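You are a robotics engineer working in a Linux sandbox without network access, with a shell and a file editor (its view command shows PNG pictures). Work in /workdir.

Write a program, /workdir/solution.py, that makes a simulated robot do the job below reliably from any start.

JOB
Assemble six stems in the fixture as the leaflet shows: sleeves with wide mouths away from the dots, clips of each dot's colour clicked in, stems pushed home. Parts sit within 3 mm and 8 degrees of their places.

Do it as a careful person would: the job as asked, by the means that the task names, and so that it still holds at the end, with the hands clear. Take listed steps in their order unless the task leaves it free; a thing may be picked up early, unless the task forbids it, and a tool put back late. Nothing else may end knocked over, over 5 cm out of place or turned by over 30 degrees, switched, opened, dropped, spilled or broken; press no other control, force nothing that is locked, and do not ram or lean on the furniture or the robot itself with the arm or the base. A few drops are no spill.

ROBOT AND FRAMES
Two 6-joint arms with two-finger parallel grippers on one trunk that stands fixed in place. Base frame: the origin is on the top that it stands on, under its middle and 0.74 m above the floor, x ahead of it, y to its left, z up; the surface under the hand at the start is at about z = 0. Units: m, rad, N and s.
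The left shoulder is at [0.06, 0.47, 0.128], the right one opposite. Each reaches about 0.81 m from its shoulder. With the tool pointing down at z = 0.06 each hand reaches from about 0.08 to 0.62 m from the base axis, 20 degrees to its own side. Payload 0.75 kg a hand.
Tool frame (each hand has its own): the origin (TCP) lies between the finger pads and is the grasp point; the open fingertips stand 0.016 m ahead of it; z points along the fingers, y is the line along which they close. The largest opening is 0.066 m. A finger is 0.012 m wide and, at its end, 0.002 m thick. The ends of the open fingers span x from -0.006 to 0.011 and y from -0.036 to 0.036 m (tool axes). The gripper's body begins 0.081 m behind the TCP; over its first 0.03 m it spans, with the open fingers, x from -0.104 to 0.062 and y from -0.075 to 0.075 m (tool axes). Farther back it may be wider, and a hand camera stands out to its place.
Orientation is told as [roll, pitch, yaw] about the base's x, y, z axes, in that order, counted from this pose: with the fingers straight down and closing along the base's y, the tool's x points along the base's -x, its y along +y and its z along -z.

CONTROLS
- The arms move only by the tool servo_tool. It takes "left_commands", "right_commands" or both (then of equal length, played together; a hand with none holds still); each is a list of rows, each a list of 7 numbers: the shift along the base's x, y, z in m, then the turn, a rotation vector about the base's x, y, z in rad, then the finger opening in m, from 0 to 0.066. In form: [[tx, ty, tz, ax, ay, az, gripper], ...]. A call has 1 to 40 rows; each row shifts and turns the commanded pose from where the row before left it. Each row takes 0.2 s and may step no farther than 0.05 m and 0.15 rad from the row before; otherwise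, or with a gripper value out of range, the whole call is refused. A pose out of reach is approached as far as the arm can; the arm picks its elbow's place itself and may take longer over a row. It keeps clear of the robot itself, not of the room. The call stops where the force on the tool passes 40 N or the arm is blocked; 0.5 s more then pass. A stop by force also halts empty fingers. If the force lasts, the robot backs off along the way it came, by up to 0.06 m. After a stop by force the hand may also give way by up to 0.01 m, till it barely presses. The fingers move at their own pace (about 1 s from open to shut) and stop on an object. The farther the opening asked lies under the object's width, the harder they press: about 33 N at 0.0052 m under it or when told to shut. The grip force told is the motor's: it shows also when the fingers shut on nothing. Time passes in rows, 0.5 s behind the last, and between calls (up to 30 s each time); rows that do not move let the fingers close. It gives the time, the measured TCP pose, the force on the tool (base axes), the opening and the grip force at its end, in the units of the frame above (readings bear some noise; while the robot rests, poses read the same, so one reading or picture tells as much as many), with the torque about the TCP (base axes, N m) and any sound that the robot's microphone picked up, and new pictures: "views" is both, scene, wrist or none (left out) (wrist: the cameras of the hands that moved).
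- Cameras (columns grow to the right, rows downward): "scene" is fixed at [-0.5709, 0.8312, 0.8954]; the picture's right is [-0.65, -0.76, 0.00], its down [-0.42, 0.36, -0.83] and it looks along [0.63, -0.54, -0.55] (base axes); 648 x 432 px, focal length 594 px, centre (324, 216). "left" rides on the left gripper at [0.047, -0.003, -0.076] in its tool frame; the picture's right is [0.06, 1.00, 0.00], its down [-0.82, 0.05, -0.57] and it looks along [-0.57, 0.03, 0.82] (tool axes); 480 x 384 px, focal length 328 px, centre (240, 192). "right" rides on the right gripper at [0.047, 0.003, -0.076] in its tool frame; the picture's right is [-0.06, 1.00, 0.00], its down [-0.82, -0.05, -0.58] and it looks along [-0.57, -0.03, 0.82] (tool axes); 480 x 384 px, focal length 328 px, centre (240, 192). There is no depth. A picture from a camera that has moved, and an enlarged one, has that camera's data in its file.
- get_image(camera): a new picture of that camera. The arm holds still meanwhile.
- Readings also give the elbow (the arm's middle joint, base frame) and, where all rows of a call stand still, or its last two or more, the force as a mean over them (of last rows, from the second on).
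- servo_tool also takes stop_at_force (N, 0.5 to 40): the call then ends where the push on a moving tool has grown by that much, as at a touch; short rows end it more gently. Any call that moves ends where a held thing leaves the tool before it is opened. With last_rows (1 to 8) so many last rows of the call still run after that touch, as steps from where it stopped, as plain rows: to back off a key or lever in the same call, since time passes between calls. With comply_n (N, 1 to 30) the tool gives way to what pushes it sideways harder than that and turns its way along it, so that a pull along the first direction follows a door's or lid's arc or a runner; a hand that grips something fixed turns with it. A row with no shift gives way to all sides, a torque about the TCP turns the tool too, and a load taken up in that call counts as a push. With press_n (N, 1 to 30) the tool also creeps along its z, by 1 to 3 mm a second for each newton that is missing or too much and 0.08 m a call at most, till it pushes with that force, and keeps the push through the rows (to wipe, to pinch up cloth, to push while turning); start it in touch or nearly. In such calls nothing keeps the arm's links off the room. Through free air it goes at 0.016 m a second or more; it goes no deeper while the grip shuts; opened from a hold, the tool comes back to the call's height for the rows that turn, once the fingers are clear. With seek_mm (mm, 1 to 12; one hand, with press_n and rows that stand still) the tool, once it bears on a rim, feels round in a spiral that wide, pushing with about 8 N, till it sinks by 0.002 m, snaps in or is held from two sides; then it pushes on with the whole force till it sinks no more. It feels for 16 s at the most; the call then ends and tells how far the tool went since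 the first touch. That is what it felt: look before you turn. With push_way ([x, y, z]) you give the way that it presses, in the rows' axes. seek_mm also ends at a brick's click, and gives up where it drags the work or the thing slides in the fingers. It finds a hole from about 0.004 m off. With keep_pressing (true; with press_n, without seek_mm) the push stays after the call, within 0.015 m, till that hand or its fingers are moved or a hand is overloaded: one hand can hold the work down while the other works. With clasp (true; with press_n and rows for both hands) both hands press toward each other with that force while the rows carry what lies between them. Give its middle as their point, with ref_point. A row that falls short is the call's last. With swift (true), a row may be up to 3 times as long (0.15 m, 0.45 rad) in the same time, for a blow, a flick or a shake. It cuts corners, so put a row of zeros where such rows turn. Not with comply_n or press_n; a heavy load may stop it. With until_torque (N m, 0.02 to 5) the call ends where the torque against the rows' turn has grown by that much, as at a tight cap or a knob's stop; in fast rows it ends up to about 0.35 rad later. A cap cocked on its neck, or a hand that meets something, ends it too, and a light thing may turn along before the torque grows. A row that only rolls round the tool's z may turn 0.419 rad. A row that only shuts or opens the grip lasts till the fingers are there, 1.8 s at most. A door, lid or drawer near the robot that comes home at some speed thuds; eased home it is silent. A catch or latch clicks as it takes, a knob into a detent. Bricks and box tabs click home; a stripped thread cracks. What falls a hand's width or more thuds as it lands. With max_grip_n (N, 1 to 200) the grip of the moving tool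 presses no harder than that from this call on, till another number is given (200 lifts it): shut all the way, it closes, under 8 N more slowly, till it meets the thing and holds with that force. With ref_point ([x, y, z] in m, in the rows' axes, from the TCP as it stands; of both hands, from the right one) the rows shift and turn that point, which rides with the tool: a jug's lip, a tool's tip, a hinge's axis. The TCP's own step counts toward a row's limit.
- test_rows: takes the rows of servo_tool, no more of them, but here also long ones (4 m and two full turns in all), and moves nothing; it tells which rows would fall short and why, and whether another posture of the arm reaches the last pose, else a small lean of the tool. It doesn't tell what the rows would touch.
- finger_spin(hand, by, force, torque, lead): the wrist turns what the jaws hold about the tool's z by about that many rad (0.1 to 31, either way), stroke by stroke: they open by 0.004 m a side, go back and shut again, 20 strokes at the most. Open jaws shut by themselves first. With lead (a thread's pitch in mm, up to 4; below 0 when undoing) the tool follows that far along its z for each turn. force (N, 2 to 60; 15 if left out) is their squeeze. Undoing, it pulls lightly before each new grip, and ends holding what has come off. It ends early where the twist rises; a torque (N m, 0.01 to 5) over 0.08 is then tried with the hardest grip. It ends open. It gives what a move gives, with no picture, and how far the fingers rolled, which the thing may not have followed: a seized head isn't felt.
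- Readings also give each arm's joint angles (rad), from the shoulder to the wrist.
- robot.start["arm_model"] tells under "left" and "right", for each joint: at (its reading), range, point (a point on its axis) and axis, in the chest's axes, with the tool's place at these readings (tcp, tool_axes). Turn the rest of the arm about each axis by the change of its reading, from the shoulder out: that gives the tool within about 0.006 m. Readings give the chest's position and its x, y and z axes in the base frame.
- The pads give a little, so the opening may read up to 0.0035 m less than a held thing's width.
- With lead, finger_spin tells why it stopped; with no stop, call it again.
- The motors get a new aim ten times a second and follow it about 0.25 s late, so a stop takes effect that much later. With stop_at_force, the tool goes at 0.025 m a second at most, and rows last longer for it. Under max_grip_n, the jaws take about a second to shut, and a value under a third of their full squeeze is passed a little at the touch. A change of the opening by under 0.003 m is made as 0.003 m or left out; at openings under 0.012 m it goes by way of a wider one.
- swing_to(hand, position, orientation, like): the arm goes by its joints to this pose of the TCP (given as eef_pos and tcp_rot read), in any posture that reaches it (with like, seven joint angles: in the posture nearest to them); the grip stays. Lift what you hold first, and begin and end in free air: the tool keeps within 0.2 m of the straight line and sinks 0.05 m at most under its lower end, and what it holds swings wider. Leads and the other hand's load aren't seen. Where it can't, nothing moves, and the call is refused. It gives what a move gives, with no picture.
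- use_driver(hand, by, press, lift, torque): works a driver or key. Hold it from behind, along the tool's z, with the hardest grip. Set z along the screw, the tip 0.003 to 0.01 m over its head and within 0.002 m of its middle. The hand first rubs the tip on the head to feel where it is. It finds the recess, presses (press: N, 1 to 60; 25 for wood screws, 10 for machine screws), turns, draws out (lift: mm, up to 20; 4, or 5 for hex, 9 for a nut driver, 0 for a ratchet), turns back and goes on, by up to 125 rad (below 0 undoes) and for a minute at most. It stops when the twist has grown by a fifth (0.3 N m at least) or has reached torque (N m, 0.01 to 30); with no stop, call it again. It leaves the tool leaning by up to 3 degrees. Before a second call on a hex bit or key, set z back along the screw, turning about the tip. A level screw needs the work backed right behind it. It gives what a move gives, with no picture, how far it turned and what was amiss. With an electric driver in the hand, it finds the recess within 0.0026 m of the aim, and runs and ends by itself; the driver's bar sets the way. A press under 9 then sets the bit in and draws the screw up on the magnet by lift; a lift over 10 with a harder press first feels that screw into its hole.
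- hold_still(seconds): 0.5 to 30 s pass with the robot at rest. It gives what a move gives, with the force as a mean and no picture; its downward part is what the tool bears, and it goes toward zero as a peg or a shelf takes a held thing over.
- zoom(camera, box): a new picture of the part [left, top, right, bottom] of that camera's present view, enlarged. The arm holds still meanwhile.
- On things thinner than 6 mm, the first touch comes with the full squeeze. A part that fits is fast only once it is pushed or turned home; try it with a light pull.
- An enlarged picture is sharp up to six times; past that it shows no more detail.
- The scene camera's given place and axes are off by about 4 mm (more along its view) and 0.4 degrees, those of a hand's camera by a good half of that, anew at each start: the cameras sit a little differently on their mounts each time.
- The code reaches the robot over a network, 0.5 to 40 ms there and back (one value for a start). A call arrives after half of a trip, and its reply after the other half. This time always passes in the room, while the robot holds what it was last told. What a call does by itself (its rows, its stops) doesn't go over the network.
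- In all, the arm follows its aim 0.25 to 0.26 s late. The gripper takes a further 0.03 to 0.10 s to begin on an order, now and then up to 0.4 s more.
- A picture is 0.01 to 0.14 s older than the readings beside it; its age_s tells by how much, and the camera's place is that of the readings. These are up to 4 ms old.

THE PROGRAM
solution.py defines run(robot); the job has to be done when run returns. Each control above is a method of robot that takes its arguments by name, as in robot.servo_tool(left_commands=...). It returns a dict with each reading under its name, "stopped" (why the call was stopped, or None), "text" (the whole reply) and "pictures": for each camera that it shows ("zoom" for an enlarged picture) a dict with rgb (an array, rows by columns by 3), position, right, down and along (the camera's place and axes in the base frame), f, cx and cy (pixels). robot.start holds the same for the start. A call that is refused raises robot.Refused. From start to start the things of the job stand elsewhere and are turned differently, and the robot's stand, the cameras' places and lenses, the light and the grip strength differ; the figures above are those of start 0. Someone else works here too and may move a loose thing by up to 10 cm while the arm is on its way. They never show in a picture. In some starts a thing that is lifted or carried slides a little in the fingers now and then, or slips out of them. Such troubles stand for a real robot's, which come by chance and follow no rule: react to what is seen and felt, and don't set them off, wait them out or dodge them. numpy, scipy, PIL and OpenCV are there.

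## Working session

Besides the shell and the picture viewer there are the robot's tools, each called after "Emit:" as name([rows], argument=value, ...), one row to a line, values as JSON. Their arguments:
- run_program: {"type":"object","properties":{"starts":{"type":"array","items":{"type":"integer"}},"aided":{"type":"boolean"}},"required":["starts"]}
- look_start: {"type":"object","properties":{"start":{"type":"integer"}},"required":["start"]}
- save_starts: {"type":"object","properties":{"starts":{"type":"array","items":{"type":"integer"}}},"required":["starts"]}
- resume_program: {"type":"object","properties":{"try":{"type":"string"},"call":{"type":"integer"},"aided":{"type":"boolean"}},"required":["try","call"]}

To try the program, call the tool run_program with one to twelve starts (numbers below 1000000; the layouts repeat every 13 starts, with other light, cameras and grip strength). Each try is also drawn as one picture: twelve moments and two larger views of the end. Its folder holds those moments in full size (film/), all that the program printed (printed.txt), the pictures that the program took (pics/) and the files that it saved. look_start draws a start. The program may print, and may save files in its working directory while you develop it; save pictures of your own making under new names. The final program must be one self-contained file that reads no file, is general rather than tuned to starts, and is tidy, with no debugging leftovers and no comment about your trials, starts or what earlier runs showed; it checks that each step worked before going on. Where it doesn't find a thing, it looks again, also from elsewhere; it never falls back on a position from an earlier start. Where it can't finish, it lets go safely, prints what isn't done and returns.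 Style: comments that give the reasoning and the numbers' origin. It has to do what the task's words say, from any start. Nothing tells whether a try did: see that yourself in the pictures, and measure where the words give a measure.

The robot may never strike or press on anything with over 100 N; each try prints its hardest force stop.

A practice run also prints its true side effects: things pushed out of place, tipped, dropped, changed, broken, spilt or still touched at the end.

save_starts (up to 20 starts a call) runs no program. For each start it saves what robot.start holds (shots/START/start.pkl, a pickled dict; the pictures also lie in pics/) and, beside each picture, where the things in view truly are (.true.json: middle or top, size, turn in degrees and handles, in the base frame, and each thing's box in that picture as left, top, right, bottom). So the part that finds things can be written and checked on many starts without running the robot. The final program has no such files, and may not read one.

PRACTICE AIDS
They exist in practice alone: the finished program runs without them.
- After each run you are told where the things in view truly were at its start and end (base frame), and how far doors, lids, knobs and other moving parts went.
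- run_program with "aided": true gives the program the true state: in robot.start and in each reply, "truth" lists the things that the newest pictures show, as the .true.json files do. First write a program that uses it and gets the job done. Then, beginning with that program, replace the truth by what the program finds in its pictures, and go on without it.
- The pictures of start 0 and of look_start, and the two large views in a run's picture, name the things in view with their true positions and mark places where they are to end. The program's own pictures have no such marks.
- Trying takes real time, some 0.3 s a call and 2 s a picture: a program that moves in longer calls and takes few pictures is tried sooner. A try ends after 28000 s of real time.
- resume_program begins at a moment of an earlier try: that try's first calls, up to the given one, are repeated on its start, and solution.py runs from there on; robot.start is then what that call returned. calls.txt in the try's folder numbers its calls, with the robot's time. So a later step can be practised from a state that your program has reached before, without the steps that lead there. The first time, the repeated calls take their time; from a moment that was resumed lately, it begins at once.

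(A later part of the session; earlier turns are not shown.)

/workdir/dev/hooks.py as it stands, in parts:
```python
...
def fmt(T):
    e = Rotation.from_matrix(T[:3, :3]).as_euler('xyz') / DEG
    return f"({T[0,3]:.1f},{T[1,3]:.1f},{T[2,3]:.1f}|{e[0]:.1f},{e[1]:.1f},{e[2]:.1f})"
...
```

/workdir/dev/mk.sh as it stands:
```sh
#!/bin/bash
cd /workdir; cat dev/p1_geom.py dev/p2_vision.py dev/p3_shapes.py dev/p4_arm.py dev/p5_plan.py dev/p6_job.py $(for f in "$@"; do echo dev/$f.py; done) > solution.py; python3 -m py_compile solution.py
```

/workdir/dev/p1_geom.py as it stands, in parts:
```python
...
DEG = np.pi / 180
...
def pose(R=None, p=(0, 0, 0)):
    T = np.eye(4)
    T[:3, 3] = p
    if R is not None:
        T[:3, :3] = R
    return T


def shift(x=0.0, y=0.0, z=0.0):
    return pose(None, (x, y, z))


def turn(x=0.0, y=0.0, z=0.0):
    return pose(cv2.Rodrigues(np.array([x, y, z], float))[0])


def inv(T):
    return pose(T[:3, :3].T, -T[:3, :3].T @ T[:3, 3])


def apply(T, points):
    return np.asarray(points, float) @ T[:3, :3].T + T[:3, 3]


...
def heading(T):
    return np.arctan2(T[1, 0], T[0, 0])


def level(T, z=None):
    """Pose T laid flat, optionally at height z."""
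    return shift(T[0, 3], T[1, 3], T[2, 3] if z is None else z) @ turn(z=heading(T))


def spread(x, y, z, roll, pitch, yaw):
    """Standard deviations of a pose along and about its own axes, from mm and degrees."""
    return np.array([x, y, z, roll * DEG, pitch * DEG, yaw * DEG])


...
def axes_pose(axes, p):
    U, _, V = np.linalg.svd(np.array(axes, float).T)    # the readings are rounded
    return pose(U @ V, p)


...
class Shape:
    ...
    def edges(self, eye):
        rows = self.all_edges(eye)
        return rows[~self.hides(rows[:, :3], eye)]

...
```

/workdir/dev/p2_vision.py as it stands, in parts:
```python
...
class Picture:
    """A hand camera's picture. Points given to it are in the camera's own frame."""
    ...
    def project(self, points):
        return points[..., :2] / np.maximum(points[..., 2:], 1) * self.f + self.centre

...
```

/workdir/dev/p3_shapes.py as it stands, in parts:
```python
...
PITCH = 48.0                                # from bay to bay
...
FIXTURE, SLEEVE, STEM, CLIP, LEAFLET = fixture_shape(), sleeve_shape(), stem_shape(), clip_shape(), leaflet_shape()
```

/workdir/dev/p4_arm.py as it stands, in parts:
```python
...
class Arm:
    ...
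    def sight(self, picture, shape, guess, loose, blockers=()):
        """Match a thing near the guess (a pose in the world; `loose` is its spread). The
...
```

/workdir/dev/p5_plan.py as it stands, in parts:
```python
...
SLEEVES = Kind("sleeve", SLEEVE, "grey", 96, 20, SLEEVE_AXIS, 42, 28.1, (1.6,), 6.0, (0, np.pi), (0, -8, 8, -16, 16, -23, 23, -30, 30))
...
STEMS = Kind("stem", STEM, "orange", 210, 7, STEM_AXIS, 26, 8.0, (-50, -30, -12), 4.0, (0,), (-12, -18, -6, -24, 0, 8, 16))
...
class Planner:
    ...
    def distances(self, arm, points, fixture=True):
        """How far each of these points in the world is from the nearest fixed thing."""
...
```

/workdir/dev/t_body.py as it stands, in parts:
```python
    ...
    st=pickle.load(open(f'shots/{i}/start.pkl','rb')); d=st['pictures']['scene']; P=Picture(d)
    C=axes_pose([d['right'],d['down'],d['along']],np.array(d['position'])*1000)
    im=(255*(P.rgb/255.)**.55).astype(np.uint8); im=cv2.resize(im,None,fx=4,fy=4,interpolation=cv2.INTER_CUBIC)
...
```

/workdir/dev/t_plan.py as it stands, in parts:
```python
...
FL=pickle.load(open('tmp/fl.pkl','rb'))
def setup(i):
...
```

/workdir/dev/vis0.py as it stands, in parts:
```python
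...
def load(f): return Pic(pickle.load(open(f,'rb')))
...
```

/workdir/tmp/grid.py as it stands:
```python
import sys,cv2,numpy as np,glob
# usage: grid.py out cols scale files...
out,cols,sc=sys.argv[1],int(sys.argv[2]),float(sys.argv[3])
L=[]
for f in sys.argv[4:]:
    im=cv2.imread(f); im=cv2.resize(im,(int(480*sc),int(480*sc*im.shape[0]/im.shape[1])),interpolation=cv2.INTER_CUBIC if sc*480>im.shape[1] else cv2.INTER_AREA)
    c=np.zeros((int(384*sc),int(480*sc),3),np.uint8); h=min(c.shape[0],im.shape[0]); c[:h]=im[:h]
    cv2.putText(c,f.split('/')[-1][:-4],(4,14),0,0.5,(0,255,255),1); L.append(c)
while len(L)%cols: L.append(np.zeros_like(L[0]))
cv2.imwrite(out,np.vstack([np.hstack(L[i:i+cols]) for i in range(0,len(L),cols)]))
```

```bash
cd /workdir && cat dev/p6_job.py
```

```text
# ----------------------------------------------------------------------------- the job

UP = np.array([0, 0, 1.0])
EXACT = np.zeros(6)
HOME = 32.5         # a stem's middle along its sleeve when its collar meets the wide mouth
BORE_PLAY = 2.5     # the bore is this much wider than the stem all round, so the stem lies low
CLIP_SEAT = 12.5    # a clip's middle over the sleeve's axis
PUSH = 22


def seat_of(bay):
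    """A sleeve's place: its narrow end, and with it the clip's roller, towards the dot."""
    return shift(bay_x(bay), 0, SEAT) @ turn(z=-90 * DEG)


def near(seen, wanted, limits):
    return seen is not None and (np.abs(twist(inv(wanted) @ seen)) < limits).all()


def pinched(held, x):
    """Where a part ends up in the hand's frame once the pads have closed on it at x."""
    along, side = held[:3, 0] * (1, 0, 1) / norm(held[[0, 2], 0]), np.array([0, np.sign(held[1, 1]), 0])
    return pose(np.c_[along, side, np.cross(along, side)], apply(held, (x, 0, 0)) * (1, 0, 1)) @ shift(-x)


class Job:
    def __init__(self, robot):
        self.arms = [Arm(robot, "right"), Arm(robot, "left")]
        self.plan = Planner(self.arms)
        self.busy = None                    # the one arm that is not parked
        self.loose = []                     # parts seen lying about
        self.dots = [None] * 6
        self.built = {}                     # (bay, shape): pose of each part in the fixture

    # ---- getting about

    def park(self, arm):
        arm.opening = 66.0
        self.move(arm, arm.base @ hand_pose(400, np.sign(arm.pivots[0, 1]) * 430, 200))

    def move(self, arm, goal):
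        """Up, across and down."""
        for hand in self.plan.route(arm, goal):
            error = gap(arm.hand, hand)
            if norm(error[:3]) > 8 or norm(error[3:]) > 3 * DEG:
                arm.go(hand)

    def travel(self, arm, goal):
        if self.busy not in (None, arm):
            self.park(self.busy)
        self.busy = arm
        self.move(arm, goal)

    def view(self, arm, point, distance, **options):
        """A picture of this point, or None if this arm can't get one."""
        hand = self.plan.viewpoint(arm, np.array(point, float), distance, **options)
        if hand is None:
            return None
        arm.opening = 66.0
        self.travel(arm, hand)
        return arm.picture()

    def blockers(self, arm, but=None):
        """All that may hide a part of the fixture, or of the part (bay, shape) in it."""
        things = [(key[1], place) for key, place in self.built.items() if key != but]
        if but:
            things = [(shape, place) for shape, place in things if abs(place[0, 3] - bay_x(but[0])) < 1.5 * PITCH]
            things.append((FIXTURE, np.eye(4)))
        return things + ([(arm.load.kind.shape, arm.hand @ arm.held)] if arm.load else [])

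    def see_fixture(self, arm, picture):
        return arm.locate(picture, FIXTURE, [np.eye(4)], EXACT, self.blockers(arm)) is not None

    def see_built(self, arm, picture, key, guesses, loose):
        """Where a part in the fixture is now; it is remembered if found."""
        place = arm.locate(picture, key[1], guesses, loose, self.blockers(arm, key))
        if place is not None:
            self.built[key] = place
        return place

    # ---- finding things

    def spots(self, arm):
        """Points that, seen from 380 mm, cover this arm's half of the table."""
        side = np.sign(arm.pivots[0, 1])
        return [apply(arm.base, (x, side * y, 0)) for x, y in ((310, 200), (530, 260), (530, 440), (290, 420), (90, 270), (110, 70))]

    def find_fixture(self):
        """Make the fixture the world's origin. Both arms have to reach it, so begin between them."""
        for arm in self.arms:
            for point in [(330, 0, 0)] + self.spots(arm):
                picture = self.view(arm, point, 380)
                for patch in picture.patches(arm.camera, "grey", 295, 165, PLATE)[:3] if picture else []:
                    best = max((arm.sight(picture, FIXTURE, level(patch, 0) @ turn(z=end), spread(10, 10, 0, 0, 0, 3))
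                                for end in (0, np.pi)), key=lambda s: s.merit)
                    if best.score > 0.5:
                        return arm, level(best.pose)
        raise Mishap("the fixture is nowhere to be seen")

    def calibrate(self, arm):
        """Show the filter the fixture from several sides, and read the dots meanwhile."""
        facing, seen = -np.sign(arm.pivots[0, 1]), 0
        for x, distance, yaw in ((0, 330, 90), (-40, 250, 30), (40, 210, 75), (-80, 220, -15)):
            picture = self.view(arm, (x, -facing * 30, BEAM), distance, yaws=facing * (yaw + np.array([0, 15])))
            if picture and self.see_fixture(arm, picture):
                seen += 1
                self.read_dots(arm, picture)
        if seen < 2:
            raise Mishap(f"the {arm.side} camera does not make out the fixture")

    def read_dots(self, arm, picture):
        disc = np.array([(x, y, 0) for x in (-4, 0, 4) for y in (-4, 0, 4)])
        for bay in range(6):
            points = apply(inv(arm.camera), disc + (bay_x(bay), DOT_Y, PLATE))
            for colour in CLIPS:
                if picture.share(colour, points) > 0.85:
                    self.dots[bay] = colour

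    def find_leaflet(self, arm):
        """It stands right behind the fixture, and the wall 40 mm behind its top. Until it is
        found, all of that strip counts as taken."""
        picture = self.view(arm, (230, 0, 60), 480, yaws=(-30, -15, 0, 15, 30))
        place = picture and arm.locate(picture, LEAFLET, [shift(175)], spread(8, 25, 0.5, 0.2, 0.5, 3))
        if place is not None:
            self.plan.blocks = [(place @ turn(y=30 * DEG), (0, -210, 0), (60, 210, 304)),
                                (shift(365), (0, -2000, 0), (500, 2000, 2000))]

    def scan(self, arm, picture, kinds):
        """Add the parts of these kinds that lie on the table in this picture to the list."""
        for kind in kinds:
            for patch in picture.patches(arm.camera, kind.colour, kind.length, kind.width, kind.height)[:8]:
                if self.plan.distances(arm, patch[None, :3, 3])[0] < 0:
                    continue
                loose = spread(2 + kind.length / 30, 3, 0.3, 0.5, 0.3, 1 + 200 / kind.length)
                best = max((arm.sight(picture, kind.shape, patch @ turn(z=end), loose) for end in (0, np.pi)),
                           key=lambda s: s.merit)
                same = [part for part in self.loose if part.kind is kind and
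                        (np.abs(apply(inv(part.pose), best.pose[:3, 3])[:2]) < (kind.length * 0.4 + 12, 20)).all()]
                if best.score > 0.35 and all(part.score < best.score for part in same):
                    self.loose = [part for part in self.loose if part not in same]
                    self.loose.append(Part(kind, level(best.pose, kind.height), best.score))

    def survey(self, arm):
        for point in self.spots(arm):
            picture = self.view(arm, point, 380)
            if picture:
                self.scan(arm, picture, [SLEEVES, STEMS, *CLIPS.values()])

    def search(self, kind):
        """Look the table over again, from nearer and from between the first viewpoints, until
        a part of this kind turns up."""
        for offset, distance in ((0, 340), (70, 270), (-70, 270)):
            for arm in sorted(self.arms, key=lambda arm: arm is not self.busy):
                for point in self.spots(arm):
                    picture = self.view(arm, point + (offset, offset / 2, 0), distance)
                    if picture:
                        self.scan(arm, picture, [kind])
                    if any(part.kind is kind for part in self.loose):
                        return
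        raise Mishap(f"no {kind.name} is to be found")

    def prepare(self):
        for arm in self.arms:
            self.park(arm)
        for arm in self.arms:
            if not (arm.find_mount() or self.view(arm, self.spots(arm)[0], 300) and arm.find_mount()):
                raise Mishap(f"the {arm.side} camera does not make out its fingers")
        first, fixture = self.find_fixture()
        self.plan.fixture = [(np.eye(4), (-150, -100, 0), (150, 68, PLATE)), (np.eye(4), (-141, -58, 0), (141, 58, 62))]
        self.plan.blocks = [(shift(165) @ turn(y=30 * DEG), (0, -260, 0), (60, 260, 304)),
                            (shift(365), (0, -2000, 0), (500, 2000, 2000))]
        for arm in self.arms:
            arm.anchor(inv(fixture), spread(25, 25, 0, 0, 0, 4) if arm is first else spread(4, 4, 0, 0, 0, 1))
        for arm in sorted(self.arms, key=lambda arm: arm is not first):
            arm.base = first.base
            self.calibrate(arm)
            if arm is first:
                self.find_leaflet(arm)
            self.survey(arm)
        if None in self.dots:
            raise Mishap("the colours of the dots can't be read")

    # ---- taking a part

    def choose(self, kind, places):
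        """A part of this kind, the arm for it and the grasp. The awkward ones go first, to the
        near bays; so do those over which a stem's tip would later stick out."""
        options = []
        for part in [part for part in self.loose if part.kind is kind]:
            for arm in sorted(self.arms, key=lambda arm: norm(apply(arm.base, arm.pivots[0]) - part.pose[:3, 3])):
                grasp = self.plan.grasp(arm, part, places)
                if grasp.cost < np.inf:
                    in_the_way = abs(part.pose[0, 3]) < 200 and abs(part.pose[1, 3]) < 190
                    options.append((grasp.cost + 20 * in_the_way + 100 * (not part.flat), part, arm, grasp))
                    break
            else:
                self.loose.remove(part)
        return max(options, key=lambda option: option[0])[1:] if options else None

    def pick(self, kind, places):
        """One try at taking a part; returns the arm if it has one."""
        choice = self.choose(kind, places)
        if choice is None:
            return self.search(kind)
        part, arm, grasp = choice
        self.loose.remove(part)
        planned, arm.opening = part.pose, 66.0
        self.travel(arm, self.plan.above(arm, planned @ grasp.hand))
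        for loose, ends in (((7, 7, 4), (0, np.pi)), ((2, 2, 2), (0,))):
            loose = spread(*loose[:2], *((0.3, 0.5, 0.3) if part.flat else (2, 6, 3)), loose[2])
            place = arm.locate(arm.picture(), kind.shape, [part.pose @ turn(z=end) for end in ends], loose)
            if place is None:
                # It has been moved, or it was something else; look round from farther off.
                picture = self.view(arm, part.pose[:3, 3], 300)
                return picture and self.scan(arm, picture, [kind])
            part.pose = place
            if not near(place, planned, spread(15, 15, 15, 15, 15, 8)):
                return self.loose.append(part)      # plan anew
            if len(ends) > 1:
                arm.go(shift(z=30) @ place @ grasp.hand)
        self.loose.append(part)                     # in case the grasp fails
        self.close_on(arm, part, grasp)
        self.loose.remove(part)
        return arm

    def close_on(self, arm, part, grasp):
        kind, hand = part.kind, part.pose @ grasp.hand
        arm.opening = kind.opening
        arm.go(shift(z=12) @ hand, 8)
        arm.settle(shift(z=8) @ hand, (1.5, 3))
        if kind is STEMS and part.flat:
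            # A thin rod's picture tells little about its height, so feel for the table.
            arm.feel(-UP, 20)
            part.pose = shift(z=arm.hand[2, 3] - hand[2, 3] + 1) @ part.pose
        else:
            arm.settle(hand, (1.5, 1.0))
        arm.grip(0)
        if abs(arm.width - kind.gripped) > 1.5:
            arm.grip(kind.opening)
            raise Mishap(f"the fingers did not close on the {kind.name}")
        arm.load, arm.held = part, pinched(inv(arm.hand) @ part.pose, grasp.spot)
        arm.go(self.plan.above(arm, arm.hand), 25)

    def fetch(self, kind, places):
        """The arm that holds a part of this kind, fetching one unless it still does."""
        if self.busy.load:
            return self.busy
        for _ in range(12):
            arm = self.pick(kind, places)
            if arm:
                return arm
        raise Mishap(f"no {kind.name} can be taken")

    def see_load(self, arm, picture, loose):
        kind = arm.load.kind
        if abs(arm.width - kind.gripped) > 1.5:
            raise Mishap(f"the {kind.name} has slipped out")
        held = arm.locate_held(picture, kind.shape, arm.held, loose)
        if held is None:
            raise Mishap(f"the {kind.name} can't be made out between the fingers")
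        arm.held = held

    def bring(self, arm, place, bay, height):
        """Carry the load over its place and take bearings from a row of the bay's posts."""
        hand = shift(z=height) @ place @ inv(arm.held)
        hands = [arm.aimed(hand, np.array([bay_x(bay), y, POSTS])) for y in (-48, 48)]
        self.travel(arm, self.plan.easiest(arm, sorted(hands, key=lambda other: norm(gap(hand, other))) + [hand]))
        picture = arm.picture()
        self.see_load(arm, picture, spread(2, 0.7, 2, 3, 4, 1.5))
        if not self.see_fixture(arm, picture):
            raise Mishap("the fixture can't be made out")
        return picture

    def let_go(self, arm, rise):
        arm.grip(arm.load.kind.opening)
        arm.load = None
        arm.go(shift(z=rise) @ arm.hand, 15)

    def look_at(self, arm, point, z):
        """Open wide, rise to this height and take a picture of the point."""
        arm.opening = 66.0
        hand = shift(z=z - arm.hand[2, 3]) @ arm.hand
        arm.go(self.plan.easiest(arm, [arm.aimed(hand, point), hand, shift(*(arm.base[:3, 1] * np.sign(arm.pivots[0, 1]) * 40)) @ hand]))
        picture = arm.picture()
        self.see_fixture(arm, picture)
        return picture

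    # ---- the three steps

    def fit_sleeve(self, bay):
        seat = seat_of(bay)
        arm = self.fetch(SLEEVES, [seat, shift(z=28) @ seat])
        self.bring(arm, seat, bay, 50)
        hand = seat @ inv(arm.held)
        arm.go(shift(z=26) @ hand, 25)
        # The cradle leaves 0.7 mm at the ends and 1.1 at the sides; its posts meet the sleeve 11 mm up.
        arm.settle(shift(z=16) @ hand, (0.5, 3), 8)
        for z in (8, 1, -1):
            arm.go(shift(z=z) @ hand, 4)
        if arm.hand[2, 3] - hand[2, 3] > 3:
            raise Mishap("the sleeve is caught on the posts")
        self.let_go(arm, 30)
        picture = self.look_at(arm, seat[:3, 3] + 20 * arm.hand[:3, 0] * (1, 1, 0), CRUISE)
        self.check_sleeve(arm, picture, bay)

    def check_sleeve(self, arm, picture, bay):
        seat = seat_of(bay)
        place = self.see_built(arm, picture, (bay, SLEEVE), [seat], spread(1.5, 1.5, 1.5, 8, 2, 2))
        if not near(place, seat, spread(2, 2, 2.5, 6, 2.5, 2.5)):
            self.built.pop((bay, SLEEVE), None)
            self.loose.append(Part(SLEEVES, seat if place is None else place, flat=False))
            raise Mishap("the sleeve does not sit in its cradle")

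    def fit_clip(self, bay):
        kind, key, pocket = CLIPS[self.dots[bay]], (bay, SLEEVE), shift(POCKET, 0, CLIP_SEAT)
        arm = self.fetch(kind, [shift(z=z) @ self.built[key] @ pocket for z in (0, 22)])
        picture = self.bring(arm, self.built[key] @ pocket, bay, 35)
        self.see_built(arm, picture, key, [self.built[key]], spread(0.7, 0.7, 0.3, 1.5, 0.3, 0.5))
        arm.go(shift(z=14) @ self.built[key] @ pocket @ inv(arm.held), 20)
        arm.settle(shift(z=8) @ self.built[key] @ pocket @ inv(arm.held), (1.5, 2))
        picture = arm.picture()
        self.see_load(arm, picture, spread(0.7, 0.3, 0.5, 1, 2, 1))
        self.see_built(arm, picture, key, [self.built[key]], spread(0.5, 0.5, 0.3, 1, 0.3, 0.3))
        # The pocket leaves 1 mm all round, and its rim meets the clip 3 mm up.
        place = self.built[key] @ pocket
        arm.settle(shift(z=6) @ place @ inv(arm.held), (0.5, 2), 8)
        arm.sounds = ""
        for z in (3, 0.5):
            arm.go(shift(z=z) @ place @ inv(arm.held), 4)
        self.let_go(arm, 14)
        picture = arm.picture()
        self.see_built(arm, picture, key, [self.built[key]], spread(0.7, 0.7, 0.3, 2, 0.3, 0.5))
        place = self.built[key] @ pocket
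        clip = arm.locate(picture, CLIP, [place], spread(1, 1, 1.5, 4, 4, 4))
        if not near(clip, place, spread(1.8, 1.8, 3, 9, 9, 9)):
            self.loose.append(Part(kind, place if clip is None else clip, flat=False))
            raise Mishap("the clip does not lie in its pocket")
        if "snap" not in arm.sounds and not self.press(arm, clip):
            self.loose.append(Part(kind, clip, flat=False))
            raise Mishap("the clip has not clicked in")
        self.built[bay, CLIP] = place
        arm.go(shift(z=25) @ arm.hand, 15)

    def press(self, arm, clip):
        """Press on the clip with the shut fingertips, 4 N more at a time, until it clicks. In
        the grip it would only slide."""
        hand = arm.hand
        corner = max(((x, 0, 0) for x in (-5, 5)), key=lambda c: -apply(hand, c)[2])
        corner = np.array(corner) * min(1, abs(hand[2, 0]) / 0.1)
        hand = shift(*(apply(clip, (0, 0, 3.5)) - apply(hand, corner))) @ hand
        arm.grip(0)
        arm.settle(shift(z=4.5) @ hand, (1, 2))
        arm.go(shift(z=-0.5) @ hand, 4)
        force = 0
        while force < 32 and "snap" not in arm.sounds:
            arm.lean(-4 * UP)
            force += 4
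        arm.lean(force * UP)
        return "snap" in arm.sounds

    def fit_stem(self, bay):
        key = (bay, SLEEVE)

        def stem_at(tip):
            # Aim 1 mm high: a sleeve that is lifted falls back, one that is pressed is levered out.
            return level(self.built[key]) @ shift(tip - 108, 0, 1)

        arm = self.fetch(STEMS, [shift(z=20) @ stem_at(70), stem_at(-90)])
        # The fingers stop 15 mm short of the sleeve's mouth.
        last = min(85, -66 + 108 - inv(arm.held)[0, 3])
        picture = self.bring(arm, stem_at(last), bay, 50)
        self.see_built(arm, picture, key, [self.built[key]], spread(0.7, 0.7, 0.3, 1.5, 0.3, 0.5))
        arm.go(shift(z=30) @ stem_at(-95) @ inv(arm.held))
        for tip in (-80, -68):
            arm.go(stem_at(tip) @ inv(arm.held), 15)
        picture = arm.picture()
        self.see_load(arm, picture, spread(1, 0.5, 0.7, 1, 1, 0.7))
        self.see_built(arm, picture, key, [self.built[key]], spread(0.5, 0.5, 0.3, 1, 0.3, 0.3))
        # Only ever forwards: a joint that turns back makes the hand swerve.
        for tip in np.r_[-60, np.linspace(-53, last, 10)]:
            arm.go(stem_at(tip) @ inv(arm.held), 8)
            if (inv(stem_at(tip)) @ arm.hand @ arm.held)[0, 3] < -5:
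                raise Mishap("the stem is stuck")
        self.let_go(arm, 18)
        self.push_home(arm, bay)

    def push_home(self, arm, bay):
        """Push the head with the fingers' front edges, which leaves the stem free to follow the bore."""
        axis = level(self.built[bay, SLEEVE])

        def hand_at(x, z=-BORE_PLAY - 2):
            return axis @ hand_pose(x, 0, z, 0, -20 * DEG)

        arm.opening = 6.0
        arm.go(hand_at(-170, 14))
        for x in (-158, -145, -128, -111, -97, -88):
            arm.go(hand_at(x), 8)
        forwards = axis[:3, 0]
        arm.sounds = ""
        arm.feel(forwards, 18)
        arm.lean(PUSH * forwards)
        arm.lean(-PUSH * forwards)
        arm.go(hand_at(-100, 4), 10)
        arm.go(hand_at(-100, 25), 15)
        picture = self.look_at(arm, apply(axis, (-55, 0, 0)), CRUISE)
        self.check_stem(arm, picture, bay)
        self.plan.fixture.append((self.built[bay, STEM], (-108, -9, -40), (108, 9, 7)))

    def check_stem(self, arm, picture, bay):
        self.built[bay, STEM] = self.built[bay, SLEEVE] @ shift(HOME, 0, -BORE_PLAY)
        self.check_sleeve(arm, picture, bay)
        home = level(self.built[bay, SLEEVE]) @ shift(HOME, 0, -BORE_PLAY)
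        place = self.see_built(arm, picture, (bay, STEM), [home], spread(4, 1, 0.3, 8, 0.2, 1))
        if not near(place, home, spread(2, 2.5, 2.5, 7, 4, 4)):
            raise Mishap("the stem is not home")

    # ---- the whole

    def recover(self):
        arm = self.busy
        if arm.load and abs(arm.width - arm.load.kind.gripped) > 1.5:
            arm.load = None
        arm.go(self.plan.above(arm, arm.hand), 20)

    def attempt(self, step, bay):
        for _ in range(4):
            try:
                return step(bay)
            except Mishap as mishap:
                print(f"Bay {bay + 1}: {mishap}.")
                self.recover()
        raise Mishap(f"bay {bay + 1} can't be finished")

    def run(self):
        """The leaflet's order: the nearest bay whole, then five sleeves, five clips, five stems."""
        self.prepare()
        steps = (self.fit_sleeve, self.fit_clip, self.fit_stem)
        for step, bay in [(step, 0) for step in steps] + [(step, bay) for step in steps for bay in range(1, 6)]:
            self.attempt(step, bay)
        self.park(self.busy)


def run(robot):
    Job(robot).run()
```

```bash
cd /workdir && cat dev/hooks.py dev/raw.py dev/t_plan.py; cat tmp/ov.sh
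```

```text
# ============================== development hooks
import pickle, time, sys, os
np.set_printoptions(suppress=True, linewidth=220, precision=2)
_log = open('log.txt', 'a', buffering=1)
_raw = open('raw.pkl', 'ab')
DBG = dict(calls=0, pics=0, clock=0, truth=None, save=True)
def log(*a): print(f"[{DBG['calls']} {DBG['clock']:.0f}s]", *a, file=_log)
def fmt(T):
    e = Rotation.from_matrix(T[:3, :3]).as_euler('xyz') / DEG
    return f"({T[0,3]:.1f},{T[1,3]:.1f},{T[2,3]:.1f}|{e[0]:.1f},{e[1]:.1f},{e[2]:.1f})"
def fmh(T): return fmt(T @ pose(DOWN))
class Spy:
    def __init__(s, r): pickle.dump({a: b for a, b in r.start.items() if a != 'pictures'}, open('start.pkl', 'wb')); s.r = r; s.start = r.start; s.Refused = r.Refused
    def __getattr__(s, n):
        f = getattr(s.r, n)
        def g(**k):
            DBG['calls'] += 1; r = f(**k); DBG['clock'] = r.get('clock', DBG['clock'])
            if r.get('truth'): DBG['truth'] = r['truth']
            if n == 'servo_tool':
                pickle.dump((DBG['calls'], k, {a: b for a, b in r.items() if a not in ('pictures', 'truth', 'text')}), _raw); _raw.flush()
                h = 'left' if 'left_commands' in k else 'right'; rows = np.array(k[h + '_commands'])
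                ex = {a: b for a, b in r.items() if not (a.startswith(('left_', 'right_', 'chest', 'stops so', 'stopped in')) or a.endswith('z of') or a in ('clock', 'text', 'pictures', 'truth', 'arm_model') or b is None)}
                more = [l for l in r['text'].split('\n') if l and not l.startswith(('left', 'right', 'chest', 'clock', 'truth', 'heard', 'stop'))]
                if more: ex['text'] = more
                log(' ', h[0], len(rows), (rows[:, :3].sum(0) * 1000).round(1), f"g{rows[-1,6]*1000:.0f}", {a: b for a, b in k.items() if 'commands' not in a and a != 'views'} or '', '->', (np.array(r[h + '_eef_pos']) * 1000).round(1), 'F', r[h + '_force'], f"w{r[h+'_gripper_width']*1000:.1f}", ex or '')
            return r
        return g
_pinit = Picture.__init__
def _pi(s, data):
    _pinit(s, data); DBG['pics'] += 1; s.n = DBG['calls']; s.data = data; s.over = None
Picture.__init__ = _pi
_minit = Match.__init__
NAMES = {id(FIXTURE): 'fix', id(SLEEVE): 'sleeve', id(STEM): 'stem', id(CLIP): 'clip', id(LEAFLET): 'leaf'}
def _mi(s, picture, shape, guess, cov, blockers=()):
    t = time.time(); _minit(s, picture, shape, guess, cov, blockers); name = NAMES.get(id(shape), 'other')
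    d = twist(inv(guess) @ s.pose); d[3:] /= DEG
    log(f"   match {name} pic{picture.n} score {s.score:.2f} n {s.seen} d {d.round(1)} fat {getattr(s,'fat',0):.2f} {time.time()-t:.2f}s")
    if DBG['save']:
        if picture.over is None:
            picture.over = cv2.resize(cv2.convertScaleAbs(picture.rgb, alpha=1.35), None, fx=2, fy=2, interpolation=cv2.INTER_CUBIC); picture.ms = []
        px = s._view(s.pose)[0]
        for u in ((px[picture.shows(px)] + .5) * 2 - .5).round().astype(int): picture.over[u[1]:u[1] + 2, u[0]:u[0] + 2] = dict(fix=(0, 255, 255), sleeve=(255, 255, 0)).get(name, (255, 255, 255))
        os.makedirs('o', exist_ok=True); cv2.imwrite(f'o/{picture.n}.jpg', picture.over[..., ::-1])
        picture.ms.append(dict(name=name, guess=guess, cov=cov, pose=s.pose, score=s.score, blockers=[(NAMES.get(id(a)), b) for a, b in blockers]))
        pickle.dump(dict(data={k: v for k, v in picture.data.items() if k != 'rgb'}, png=cv2.imencode('.png', picture.rgb)[1], free=np.packbits(picture.free), ms=picture.ms, arm=getattr(picture, 'arm', None)), open(f'o/{picture.n}.pkl', 'wb'))
Match.__init__ = _mi
_apic = Arm.picture
def _ap(s, *a, **k):
    p = _apic(s, *a, **k); p.arm = dict(side=s.side, hand=s.hand, mount=s.mount, q=s.q, width=s.width); return p
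Arm.picture = _ap
def snap(arm, name, box=None):
    r = arm.robot.get_image(camera=arm.side) if box is None else arm.robot.zoom(camera=arm.side, box=box)
    cv2.imwrite(name + '.png', list(r['pictures'].values())[0]['rgb'][..., ::-1])
def truth(kind): return [t for t in DBG['truth'] if kind in t['name']]
def brief(kind): return [(t['centre'], t['yaw'], t['tilt'], t['foot_top_z']) for t in truth(kind) if t['centre'][2] > 0.028]
def tpose(t): return shift(*np.array(t['centre']) * 1000) @ turn(z=t['yaw'] * DEG)
GLOB = dict(FIXTURE=FIXTURE, SLEEVE=SLEEVE, STEM=STEM, CLIP=CLIP, SLEEVES=SLEEVES, STEMS=STEMS, **{'c' + k: v for k, v in CLIPS.items()})
CLS = dict(Job=Job, Arm=Arm, Planner=Planner, Part=Part, Grasp=Grasp)
def _flat(o, seen):
    for k, v in GLOB.items():
        if o is v: return ('#g', k)
    if isinstance(o, Spy): return ('#r',)
    if isinstance(o, Grasp): return ('#t', [_flat(v, seen) for v in o])
    if type(o).__name__ in CLS:
        if id(o) in seen: return ('#ref', id(o))
        seen.add(id(o)); return ('#o', type(o).__name__, id(o), {k: _flat(v, seen) for k, v in o.__dict__.items()})
    if isinstance(o, dict): return ('#d', [(_flat(k, seen), _flat(v, seen)) for k, v in o.items()])
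    if isinstance(o, (list, tuple)): return ('#l' if isinstance(o, list) else '#u', [_flat(v, seen) for v in o])
    return ('#v', o)
def _unflat(f, robot, seen):
    u = lambda x: _unflat(x, robot, seen); t = f[0]
    if t == '#g': return GLOB[f[1]]
    if t == '#r': return robot
    if t == '#t': return Grasp(*map(u, f[1]))
    if t == '#ref': return seen[f[1]]
    if t == '#o':
        o = seen[f[2]] = CLS[f[1]].__new__(CLS[f[1]]); o.__dict__.update({k: u(v) for k, v in f[3].items()}); return o
    if t == '#d': return {u(k): u(v) for k, v in f[1]}
    if t == '#l': return [u(v) for v in f[1]]
    if t == '#u': return tuple(u(v) for v in f[1])
    return f[1]
def save_job(job, name):
    os.makedirs('ck', exist_ok=True); pickle.dump((_flat(job, set()), DBG['calls']), open(f'ck/{name}.pkl', 'wb')); log('CHECKPOINT', name, DBG['calls'])
def load_job(robot, f):
    d, DBG['calls'] = pickle.load(open(f, 'rb')); old = _unflat(d, robot, {})
    job = Job(robot); fresh = job.arms; job.__dict__.update(old.__dict__)
    for a, b in zip(job.arms, fresh):
        a.__dict__.update({k: v for k, v in b.__dict__.items() if k not in a.__dict__}); a._note(robot.start)
    return job
def wrap(cls, name, before=None, after=None):
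    f = getattr(cls, name)
    def g(*a, **k):
        if before: before(*a, **k)
        r = f(*a, **k)
        if after: after(r, *a, **k)
        return r
    setattr(cls, name, g)
T0 = time.time()
def _loc(r, a, p, shape, guesses, *b, **k):
    log('  located', NAMES.get(id(shape)), 'NONE' if r is None else fmt(r), 'hand', fmh(a.hand))
wrap(Arm, 'locate', after=_loc)
wrap(Arm, 'locate_held', after=lambda r, a, p, shape, guess, *b, **k: log('  held', fmt(pose(DOWN) @ guess), '->', 'NONE' if r is None else fmt(pose(DOWN) @ r)))
wrap(Arm, 'go', after=lambda r, a, h, *b, **k: log('  go', fmh(h), 'off', gap(h, a.hand)[:3].round(1)))
wrap(Arm, 'trim', after=lambda r, a, e: log('  trim', e[:2].round(1), fmh(a.hand)))
wrap(Arm, 'lean', after=lambda r, a, e: log('  lean', e.round(0), fmh(a.hand)))
wrap(Arm, 'feel', after=lambda r, a, *b, **k: log('  felt', r, fmh(a.hand)))
wrap(Job, 'scan', after=lambda r, j, *b: log(' known', [(p.kind.name, p.pose[:2, 3].round().astype(int).tolist(), int(heading(p.pose) / DEG), round(float(p.score), 2)) for p in j.loose]))
wrap(Job, 'prepare', after=lambda r, j: log('PREPARED', j.dots, len(j.loose), fmt(inv(j.arms[0].base)), fmt(inv(j.arms[1].base)), [a.state[:14].round(3) for a in j.arms]))
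wrap(Job, 'choose', after=lambda r, j, *b: log(' CHOSE', r and (r[0].kind.name, fmt(r[0].pose), r[1].side, round(r[2].cost, 1), fmh(r[2].hand))))
def _att(j, step, bay, *b):
    save_job(j, f'{step.__name__}{bay}'); log('STEP', step.__name__, bay, f'real {time.time()-T0:.0f}s')
wrap(Job, 'attempt', before=_att)
_merr = Mishap.__init__
def _mm(s, *a): _merr(s, *a); log('MISHAP', *a)
Mishap.__init__ = _mm
_run = run
def run(robot):
    try: main(Spy(robot))
    finally: log('END', f'real {time.time()-T0:.0f}s')
main = _run
import sys,pickle,glob,os
src=''.join(open(f'/workdir/dev/{p}.py').read() for p in('p1_geom','p2_vision','p3_shapes','p4_arm','p5_plan','p6_job') if os.path.exists(f'/workdir/dev/{p}.py')); exec(src)
np.set_printoptions(suppress=True,linewidth=220,precision=1)
def loadraw(run):
    d=glob.glob(f'/workdir/runs/{run}_*')[0]; st=pickle.load(open(d+'/start.pkl','rb')); out=[]; f=open(d+'/raw.pkl','rb')
    try:
        while True: out.append(pickle.load(f))
    except EOFError: pass
    return st,out
class Fake:
    def __init__(s,st): s.start=st
def fmt(T):
    e = Rotation.from_matrix(T[:3, :3]).as_euler('xyz') / DEG
    return f"({T[0,3]:.1f},{T[1,3]:.1f},{T[2,3]:.1f}|{e[0]:.1f},{e[1]:.1f},{e[2]:.1f})"
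def fmh(T): return fmt(T @ pose(DOWN))
from raw import *
import json,time
FL=pickle.load(open('tmp/fl.pkl','rb'))
def setup(i):
    st=pickle.load(open(f'shots/{i}/start.pkl','rb')); F,Lf=FL[i]; J=Job(Fake(st)); T={}
    for c in['scene','left','right']:
        for t in json.load(open(f'shots/{i}/pics/000_{c}.true.json'))['things']: T[(t['name'],tuple(t['centre']))]=t
    for a in J.arms: a.base=inv(F)
    P=J.plan; P.fixture=[(np.eye(4), (-150, -100, 0), (150, 68, PLATE)), (np.eye(4), (-141, -58, 0), (141, 58, 62))]; P.blocks=[(Lf@turn(y=30*DEG),(0,-210,0),(60,210,304)),(shift(365),(0,-2000,0),(500,2000,2000))]
    parts=[]; W=lambda t,h:level(inv(F)@shift(*np.array(t['centre'])*1000)@turn(z=t['yaw']*DEG),h); rack=None
    for t in T.values():
        n=t['name'].split()[-1]; kind=dict(sleeve=SLEEVES,stem=STEMS).get(n)
        if kind: parts.append(Part(kind,W(t,kind.height)))
        elif t['name'].startswith('cli'): rack=W(t,20)
    cl=sorted([t for t in T.values() if t['name'].endswith('clip')],key=lambda t:-t['centre'][1])
    if rack is None: rack=W(cl[0],20)@shift(95 if 'red' in cl[0]['name'] else 19)
    parts+=[Part(CLIPS[c],rack@shift(x)) for c,x in zip('red red blue blue green green'.split(),range(-95,96,38))]
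    return J,parts
def places_for(kind,bay):
    S=seat_of(bay); return [S,shift(z=28)@S] if kind is SLEEVES else [S@shift(-23,0,1),S@shift(-183,0,1),S@shift(-60,0,35)] if kind is STEMS else [S@shift(3,0,12.5),S@shift(3,0,33)]
if __name__=='__main__':
  for i in map(int,sys.argv[1:]):
    J,parts=setup(i); P=J.plan; print('==',i,len(parts))
    for part in parts:
        kind=part.kind; o=f'{kind.name:10} {fmt(part.pose):36}'; t0=time.time(); bad=False
        for bay in(0,3,5):
            places=places_for(kind,bay)
            a=min(J.arms,key=lambda a:norm(apply(a.base,a.pivots[0])-part.pose[:3,3])); c,g,spot=P.grasp(a,part,places); o+=f' | {a.side[0]} {c:.1f}'
            bad|=c>13
            if g is not None:
                o+=f' {spot} '+str((Rotation.from_matrix(g[:3,:3]@DOWN).as_euler('xyz')/DEG).round().astype(int))
                a.q=a.joints_for(P.above(a,part.pose@g)); a.load=part; a.held=pinched(inv(g),spot)
                try: r=P.route(a,shift(0,np.sign(a.pivots[0,1])*30,22)@places[-1]@inv(a.held)); o+=' via' if len(r)>2 else ''
                except Mishap: o+=' NOWAY'; bad=True
                a.load=None
        if bad: print(o,f'{time.time()-t0:.1f}s')
#!/bin/bash
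# usage: ov.sh run cols scale n1 n2 ...
r=$(ls -d /workdir/runs/$1_*); c=$2; s=$3; shift 3
python3 /workdir/tmp/grid.py /workdir/tmp/a.png $c $s $(for n in "$@"; do if [ -f $r/o/$n.jpg ]; then echo $r/o/$n.jpg; else echo $r/$n.png; fi; done)
```

```bash
cd /workdir && cat > tmp/q.py <<'E'
import sys; sys.path.insert(0,'dev')
from t_plan import *
for i in range(13):
    J,parts=setup(i)
    print(i, fmt(FL[i][0]), [ (p.kind.name[:3], p.pose[:2,3].round().astype(int).tolist(), int(heading(p.pose)/DEG)) for p in parts if p.kind in (SLEEVES,STEMS) and J.plan.distances(J.arms[0],apply(p.pose,[(x*p.kind.length/2,0,0) for x in np.linspace(-1,1,9)])).min()<40])
E
python3 tmp/q.py; ls shots/0/pics
```

```text
0 (309.1,-3.5,0.0|0.0,0.0,0.1) [('sle', [-159, -39], -97), ('ste', [-189, 248], -117), ('ste', [-19, 399], -93), ('sle', [114, -178], 157), ('ste', [30, 301], -86), ('ste', [78, 277], -94), ('ste', [123, 311], -90), ('ste', [248, 341], 37)]
1 (363.0,0.2,0.0|0.0,0.0,-0.5) [('ste', [-211, 185], 85), ('sle', [127, -246], 178), ('ste', [-109, 203], -72), ('ste', [-42, 309], -87), ('ste', [5, 349], -85), ('sle', [93, -138], -9), ('ste', [55, 225], -91), ('ste', [232, 344], -113)]
2 (312.2,-2.4,0.0|0.0,0.0,-0.1) [('ste', [-82, 301], -87), ('ste', [-41, 313], -91), ('ste', [22, 275], -90), ('sle', [-12, -129], 11), ('ste', [-139, 381], -91), ('ste', [206, 360], 52)]
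3 (363.1,3.5,0.0|0.0,0.0,0.1) [('ste', [-96, 213], -79), ('ste', [-256, 291], -112), ('ste', [-37, 273], -88), ('ste', [17, 220], -85), ('ste', [85, 328], -94), ('ste', [278, 334], -54)]
4 (315.7,-2.2,0.0|0.0,0.0,-0.3) [('ste', [-111, 295], -90), ('ste', [-72, 307], -89), ('ste', [-5, 254], -92), ('ste', [57, 323], -94), ('ste', [166, 377], 114)]
5 (312.8,3.0,0.0|0.0,0.0,-0.2) [('ste', [-161, 217], -60), ('ste', [-43, 246], -99), ('ste', [237, 347], 43), ('ste', [21, 220], -95), ('ste', [77, 301], -86), ('ste', [116, 303], -89)]
6 (319.3,-1.0,0.0|0.0,0.0,0.1) [('ste', [-198, 319], -147), ('ste', [-29, 298], -91), ('ste', [21, 247], -83), ('ste', [66, 298], -89), ('ste', [134, 244], -90)]
7 (308.9,5.4,0.0|0.0,0.0,-0.1) [('ste', [-96, 327], -95), ('ste', [-162, 185], -96), ('ste', [-19, 353], -85), ('ste', [30, 394], -93), ('sle', [123, -171], -63), ('ste', [76, 292], -88), ('ste', [179, 408], -90)]
8 (326.1,-20.3,0.0|0.0,0.0,-0.0) [('ste', [-263, 278], 161), ('ste', [157, 361], 94), ('sle', [-93, -117], 1), ('ste', [-68, 327], 86), ('ste', [26, 401], -79), ('sle', [39, -153], 132), ('ste', [95, 308], -89)]
9 (350.2,16.2,0.0|0.0,0.0,-0.2) [('ste', [-83, 271], -92), ('ste', [-13, 279], -74), ('ste', [-63, 101], -168), ('ste', [106, 234], -82), ('ste', [213, 380], -66)]
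10 (361.4,-4.8,0.0|0.0,0.0,0.0) [('ste', [-181, 325], -170), ('ste', [-9, 221], -88), ('ste', [249, 342], -61), ('ste', [64, 282], -79), ('ste', [130, 275], -87)]
11 (324.3,5.6,0.0|0.0,0.0,0.2) [('ste', [-184, 343], -1), ('sle', [-11, -176], 105), ('ste', [-25, 331], -89), ('ste', [52, 197], -83), ('sle', [-213, -129], -170), ('ste', [166, 341], -96), ('ste', [116, 301], -91)]
12 (361.8,14.9,0.0|0.0,0.0,0.3) [('sle', [-201, 76], 21), ('ste', [-129, 282], -92), ('ste', [-74, 319], -87), ('ste', [-230, 258], -109), ('ste', [-18, 333], -94), ('ste', [58, 221], -90), ('ste', [190, 408], -7)]
000_left.json
000_left.png
000_left.true.json
000_right.json
000_right.png
000_right.true.json
000_scene.json
000_scene.png
000_scene.true.json
```

View /workdir/start0/pics/000_scene.png

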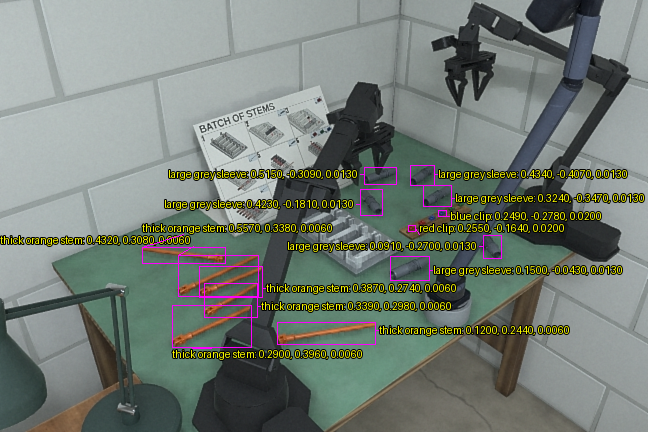

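```bash
cd /workdir && cat > tmp/q.py <<'E'
import sys; sys.path.insert(0,'dev')
from t_plan import *
ims=[]
for i in (0,8,7,2):
    st=pickle.load(open(f'shots/{i}/start.pkl','rb')); d=st['pictures']['scene']; p=Picture(d)
    C=axes_pose([d['right'],d['down'],d['along']],np.array(d['position'])*1000)
    im=cv2.resize(p.rgb,None,fx=4,fy=4,interpolation=cv2.INTER_CUBIC)
    T=inv(C)@FL[i][0]; px=p.project(apply(T,FIXTURE.edges(inv(T)[:3,3])[:,:3]))
    for u in ((px+.5)*4).astype(int): im[u[1]:u[1]+2,u[0]:u[0]+2]=(255,0,0)
    c=(px.mean(0)*4).astype(int); ims.append(im[c[1]-200:c[1]+260,c[0]-300:c[0]+400])
cv2.imwrite('tmp/a.png',np.vstack([np.hstack(ims[:2]),np.hstack(ims[2:])])[...,::-1])
E
python3 tmp/q.py
```

```text
(no output)
```

View /workdir/tmp/a.png

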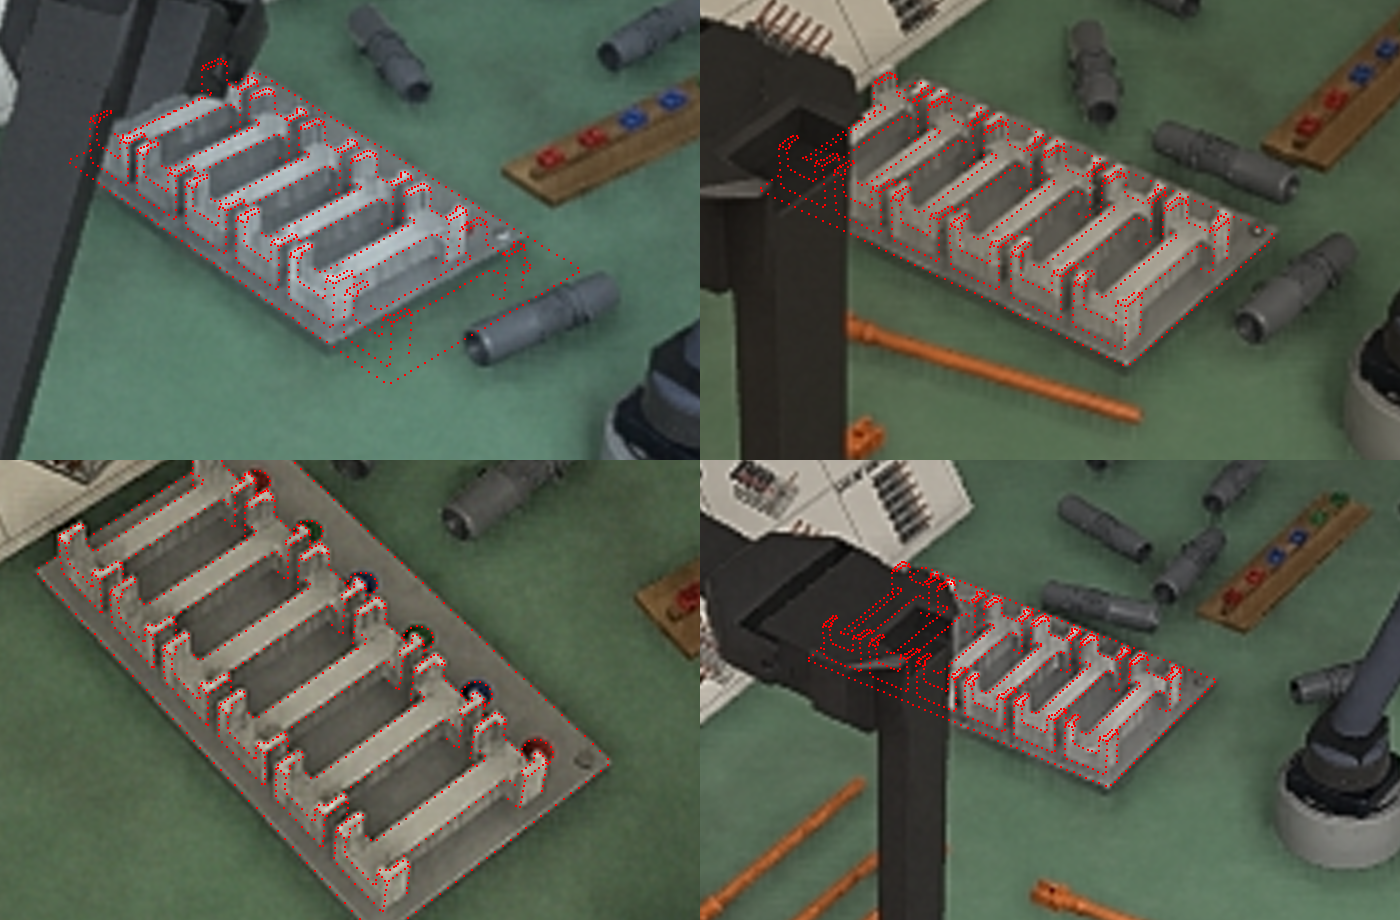

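```bash
cd /workdir && python3 - <<'E'
import re
p='dev/p6_job.py'; s=open(p).read()
s=s.replace("""                    best = max((arm.sight(picture, FIXTURE, level(patch, 0) @ turn(z=end), spread(10, 10, 0, 0, 0, 3))
                                for end in (0, np.pi)), key=lambda s: s.merit)
                    if best.score > 0.5:
                        return arm, level(best.pose)
""","""                    best = max((arm.sight(picture, FIXTURE, level(patch, 0) @ turn(z=end), spread(10, 10, 0, 0, 0, 3))
                                for end in (0, np.pi)), key=lambda s: s.merit)
                    # The bays are all alike, so a fit that is one bay off looks nearly as good.
                    best = max((arm.sight(picture, FIXTURE, level(best.pose) @ shift(x), spread(5, 5, 0, 0, 0, 1))
                                for x in (-PITCH, 0, PITCH)), key=lambda s: s.merit)
                    if best.score > 0.5:
                        return arm, level(best.pose)
""")
open(p,'w').write(s)
import pickle,numpy as np
FL=pickle.load(open('tmp/fl.pkl','rb')); F,L=FL[0]; print(L[:3,3]); 
F=F.copy(); F[0,3]+=48; L=L.copy(); L[0,3]-=48; FL[0]=(F,L); print([FL[i][1][0,3].round() for i in range(13)]); pickle.dump(FL,open('tmp/fl.pkl','wb'))
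E
dev/mk.sh hooks
```

```text
[176.21337868   3.95675872   0.        ]
[np.float64(128.0), np.float64(176.0), np.float64(177.0), np.float64(175.0), np.float64(177.0), np.float64(172.0), np.float64(178.0), np.float64(174.0), np.float64(184.0), np.float64(176.0), np.float64(176.0), np.float64(172.0), np.float64(169.0)]
```

Emit:
run_program(starts=[7], aided=true)

```text
start 7: the program crashed; ended at 934 s after 737 calls; force stops 0; side effects: none; picture: runs/022_start7/film.png
truly, at the start (base frame, m): large grey sleeve middle [0.34, -0.191, 0.013], turned -87.0 degrees; thick orange stem middle [0.214, 0.333, 0.006], turned -96.0 degrees; large grey sleeve middle [0.303, -0.414, 0.013], turned 54.0 degrees; thick orange stem middle [0.147, 0.191, 0.006], turned -97.0 degrees; large grey sleeve middle [0.426, -0.428, 0.013], turned 1.0 degrees; thick orange stem middle [0.291, 0.358, 0.006], turned -86.0 degrees; large grey sleeve middle [-0.004, -0.236, 0.013], turned 74.0 degrees; thick orange stem middle [0.34, 0.399, 0.006], turned -94.0 degrees; large grey sleeve middle [0.432, -0.166, 0.013], turned -64.0 degrees; thick orange stem middle [0.385, 0.297, 0.006], turned -89.0 degrees; large grey sleeve middle [0.473, -0.281, 0.013], turned -168.0 degrees; thick orange stem middle [0.489, 0.413, 0.006], turned -91.0 degrees; red clip middle [0.211, -0.205, 0.02], turned -96.0 degrees; blue clip middle [0.203, -0.281, 0.02], turned -96.0 degrees; green clip middle [0.194, -0.357, 0.02], turned -96.0 degrees; blue clip middle [0.198, -0.319, 0.02], turned -96.0 degrees
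truly, at the end (base frame, m): large grey sleeve middle [0.387, 0.003, 0.043], turned -90.0 degrees; thick orange stem middle [0.214, 0.333, 0.006], turned -96.0 degrees; large grey sleeve middle [0.243, 0.002, 0.043], turned -90.0 degrees; thick orange stem middle [0.195, -0.031, 0.04], turned -89.0 degrees; large grey sleeve middle [0.195, 0.001, 0.043], turned -90.0 degrees; thick orange stem middle [0.291, 0.358, 0.006], turned -86.0 degrees; large grey sleeve middle [-0.004, -0.236, 0.013], turned 74.0 degrees; thick orange stem middle [0.34, 0.399, 0.006], turned -94.0 degrees; large grey sleeve middle [0.339, 0.003, 0.043], turned -90.0 degrees; thick orange stem middle [0.385, 0.297, 0.006], turned -89.0 degrees; large grey sleeve middle [0.29, 0.002, 0.043], turned -90.0 degrees; thick orange stem middle [0.489, 0.413, 0.006], turned -91.0 degrees; red clip middle [0.211, -0.205, 0.02], turned -96.0 degrees; blue clip middle [0.203, -0.281, 0.02], turned -96.0 degrees; green clip middle [0.194, -0.357, 0.02], turned -96.0 degrees; blue clip middle [0.198, -0.319, 0.02], turned -96.0 degrees
Bay 3: the sleeve is caught on the posts.
Bay 6: no sleeve can be taken.
Bay 6: no sleeve can be taken.
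Bay 6: no sleeve can be taken.
Bay 6: no sleeve can be taken.
Traceback (most recent call last):
  File "solution.py", line 1529, in run
    try: main(Spy(robot))
         ~~~~^^^^^^^^^^^^
  File "solution.py", line 1410, in run
    Job(robot).run()
    ~~~~~~~~~~~~~~^^
  File "solution.py", line 1405, in run
    self.attempt(step, bay)
    ~~~~~~~~~~~~^^^^^^^^^^^
  File "solution.py", line 1505, in g
    r = f(*a, **k)
  File "solution.py", line 1398, in attempt
    raise Mishap(f"bay {bay + 1} can't be finished")
<run_path>.Mishap: bay 6 can't be finished
```

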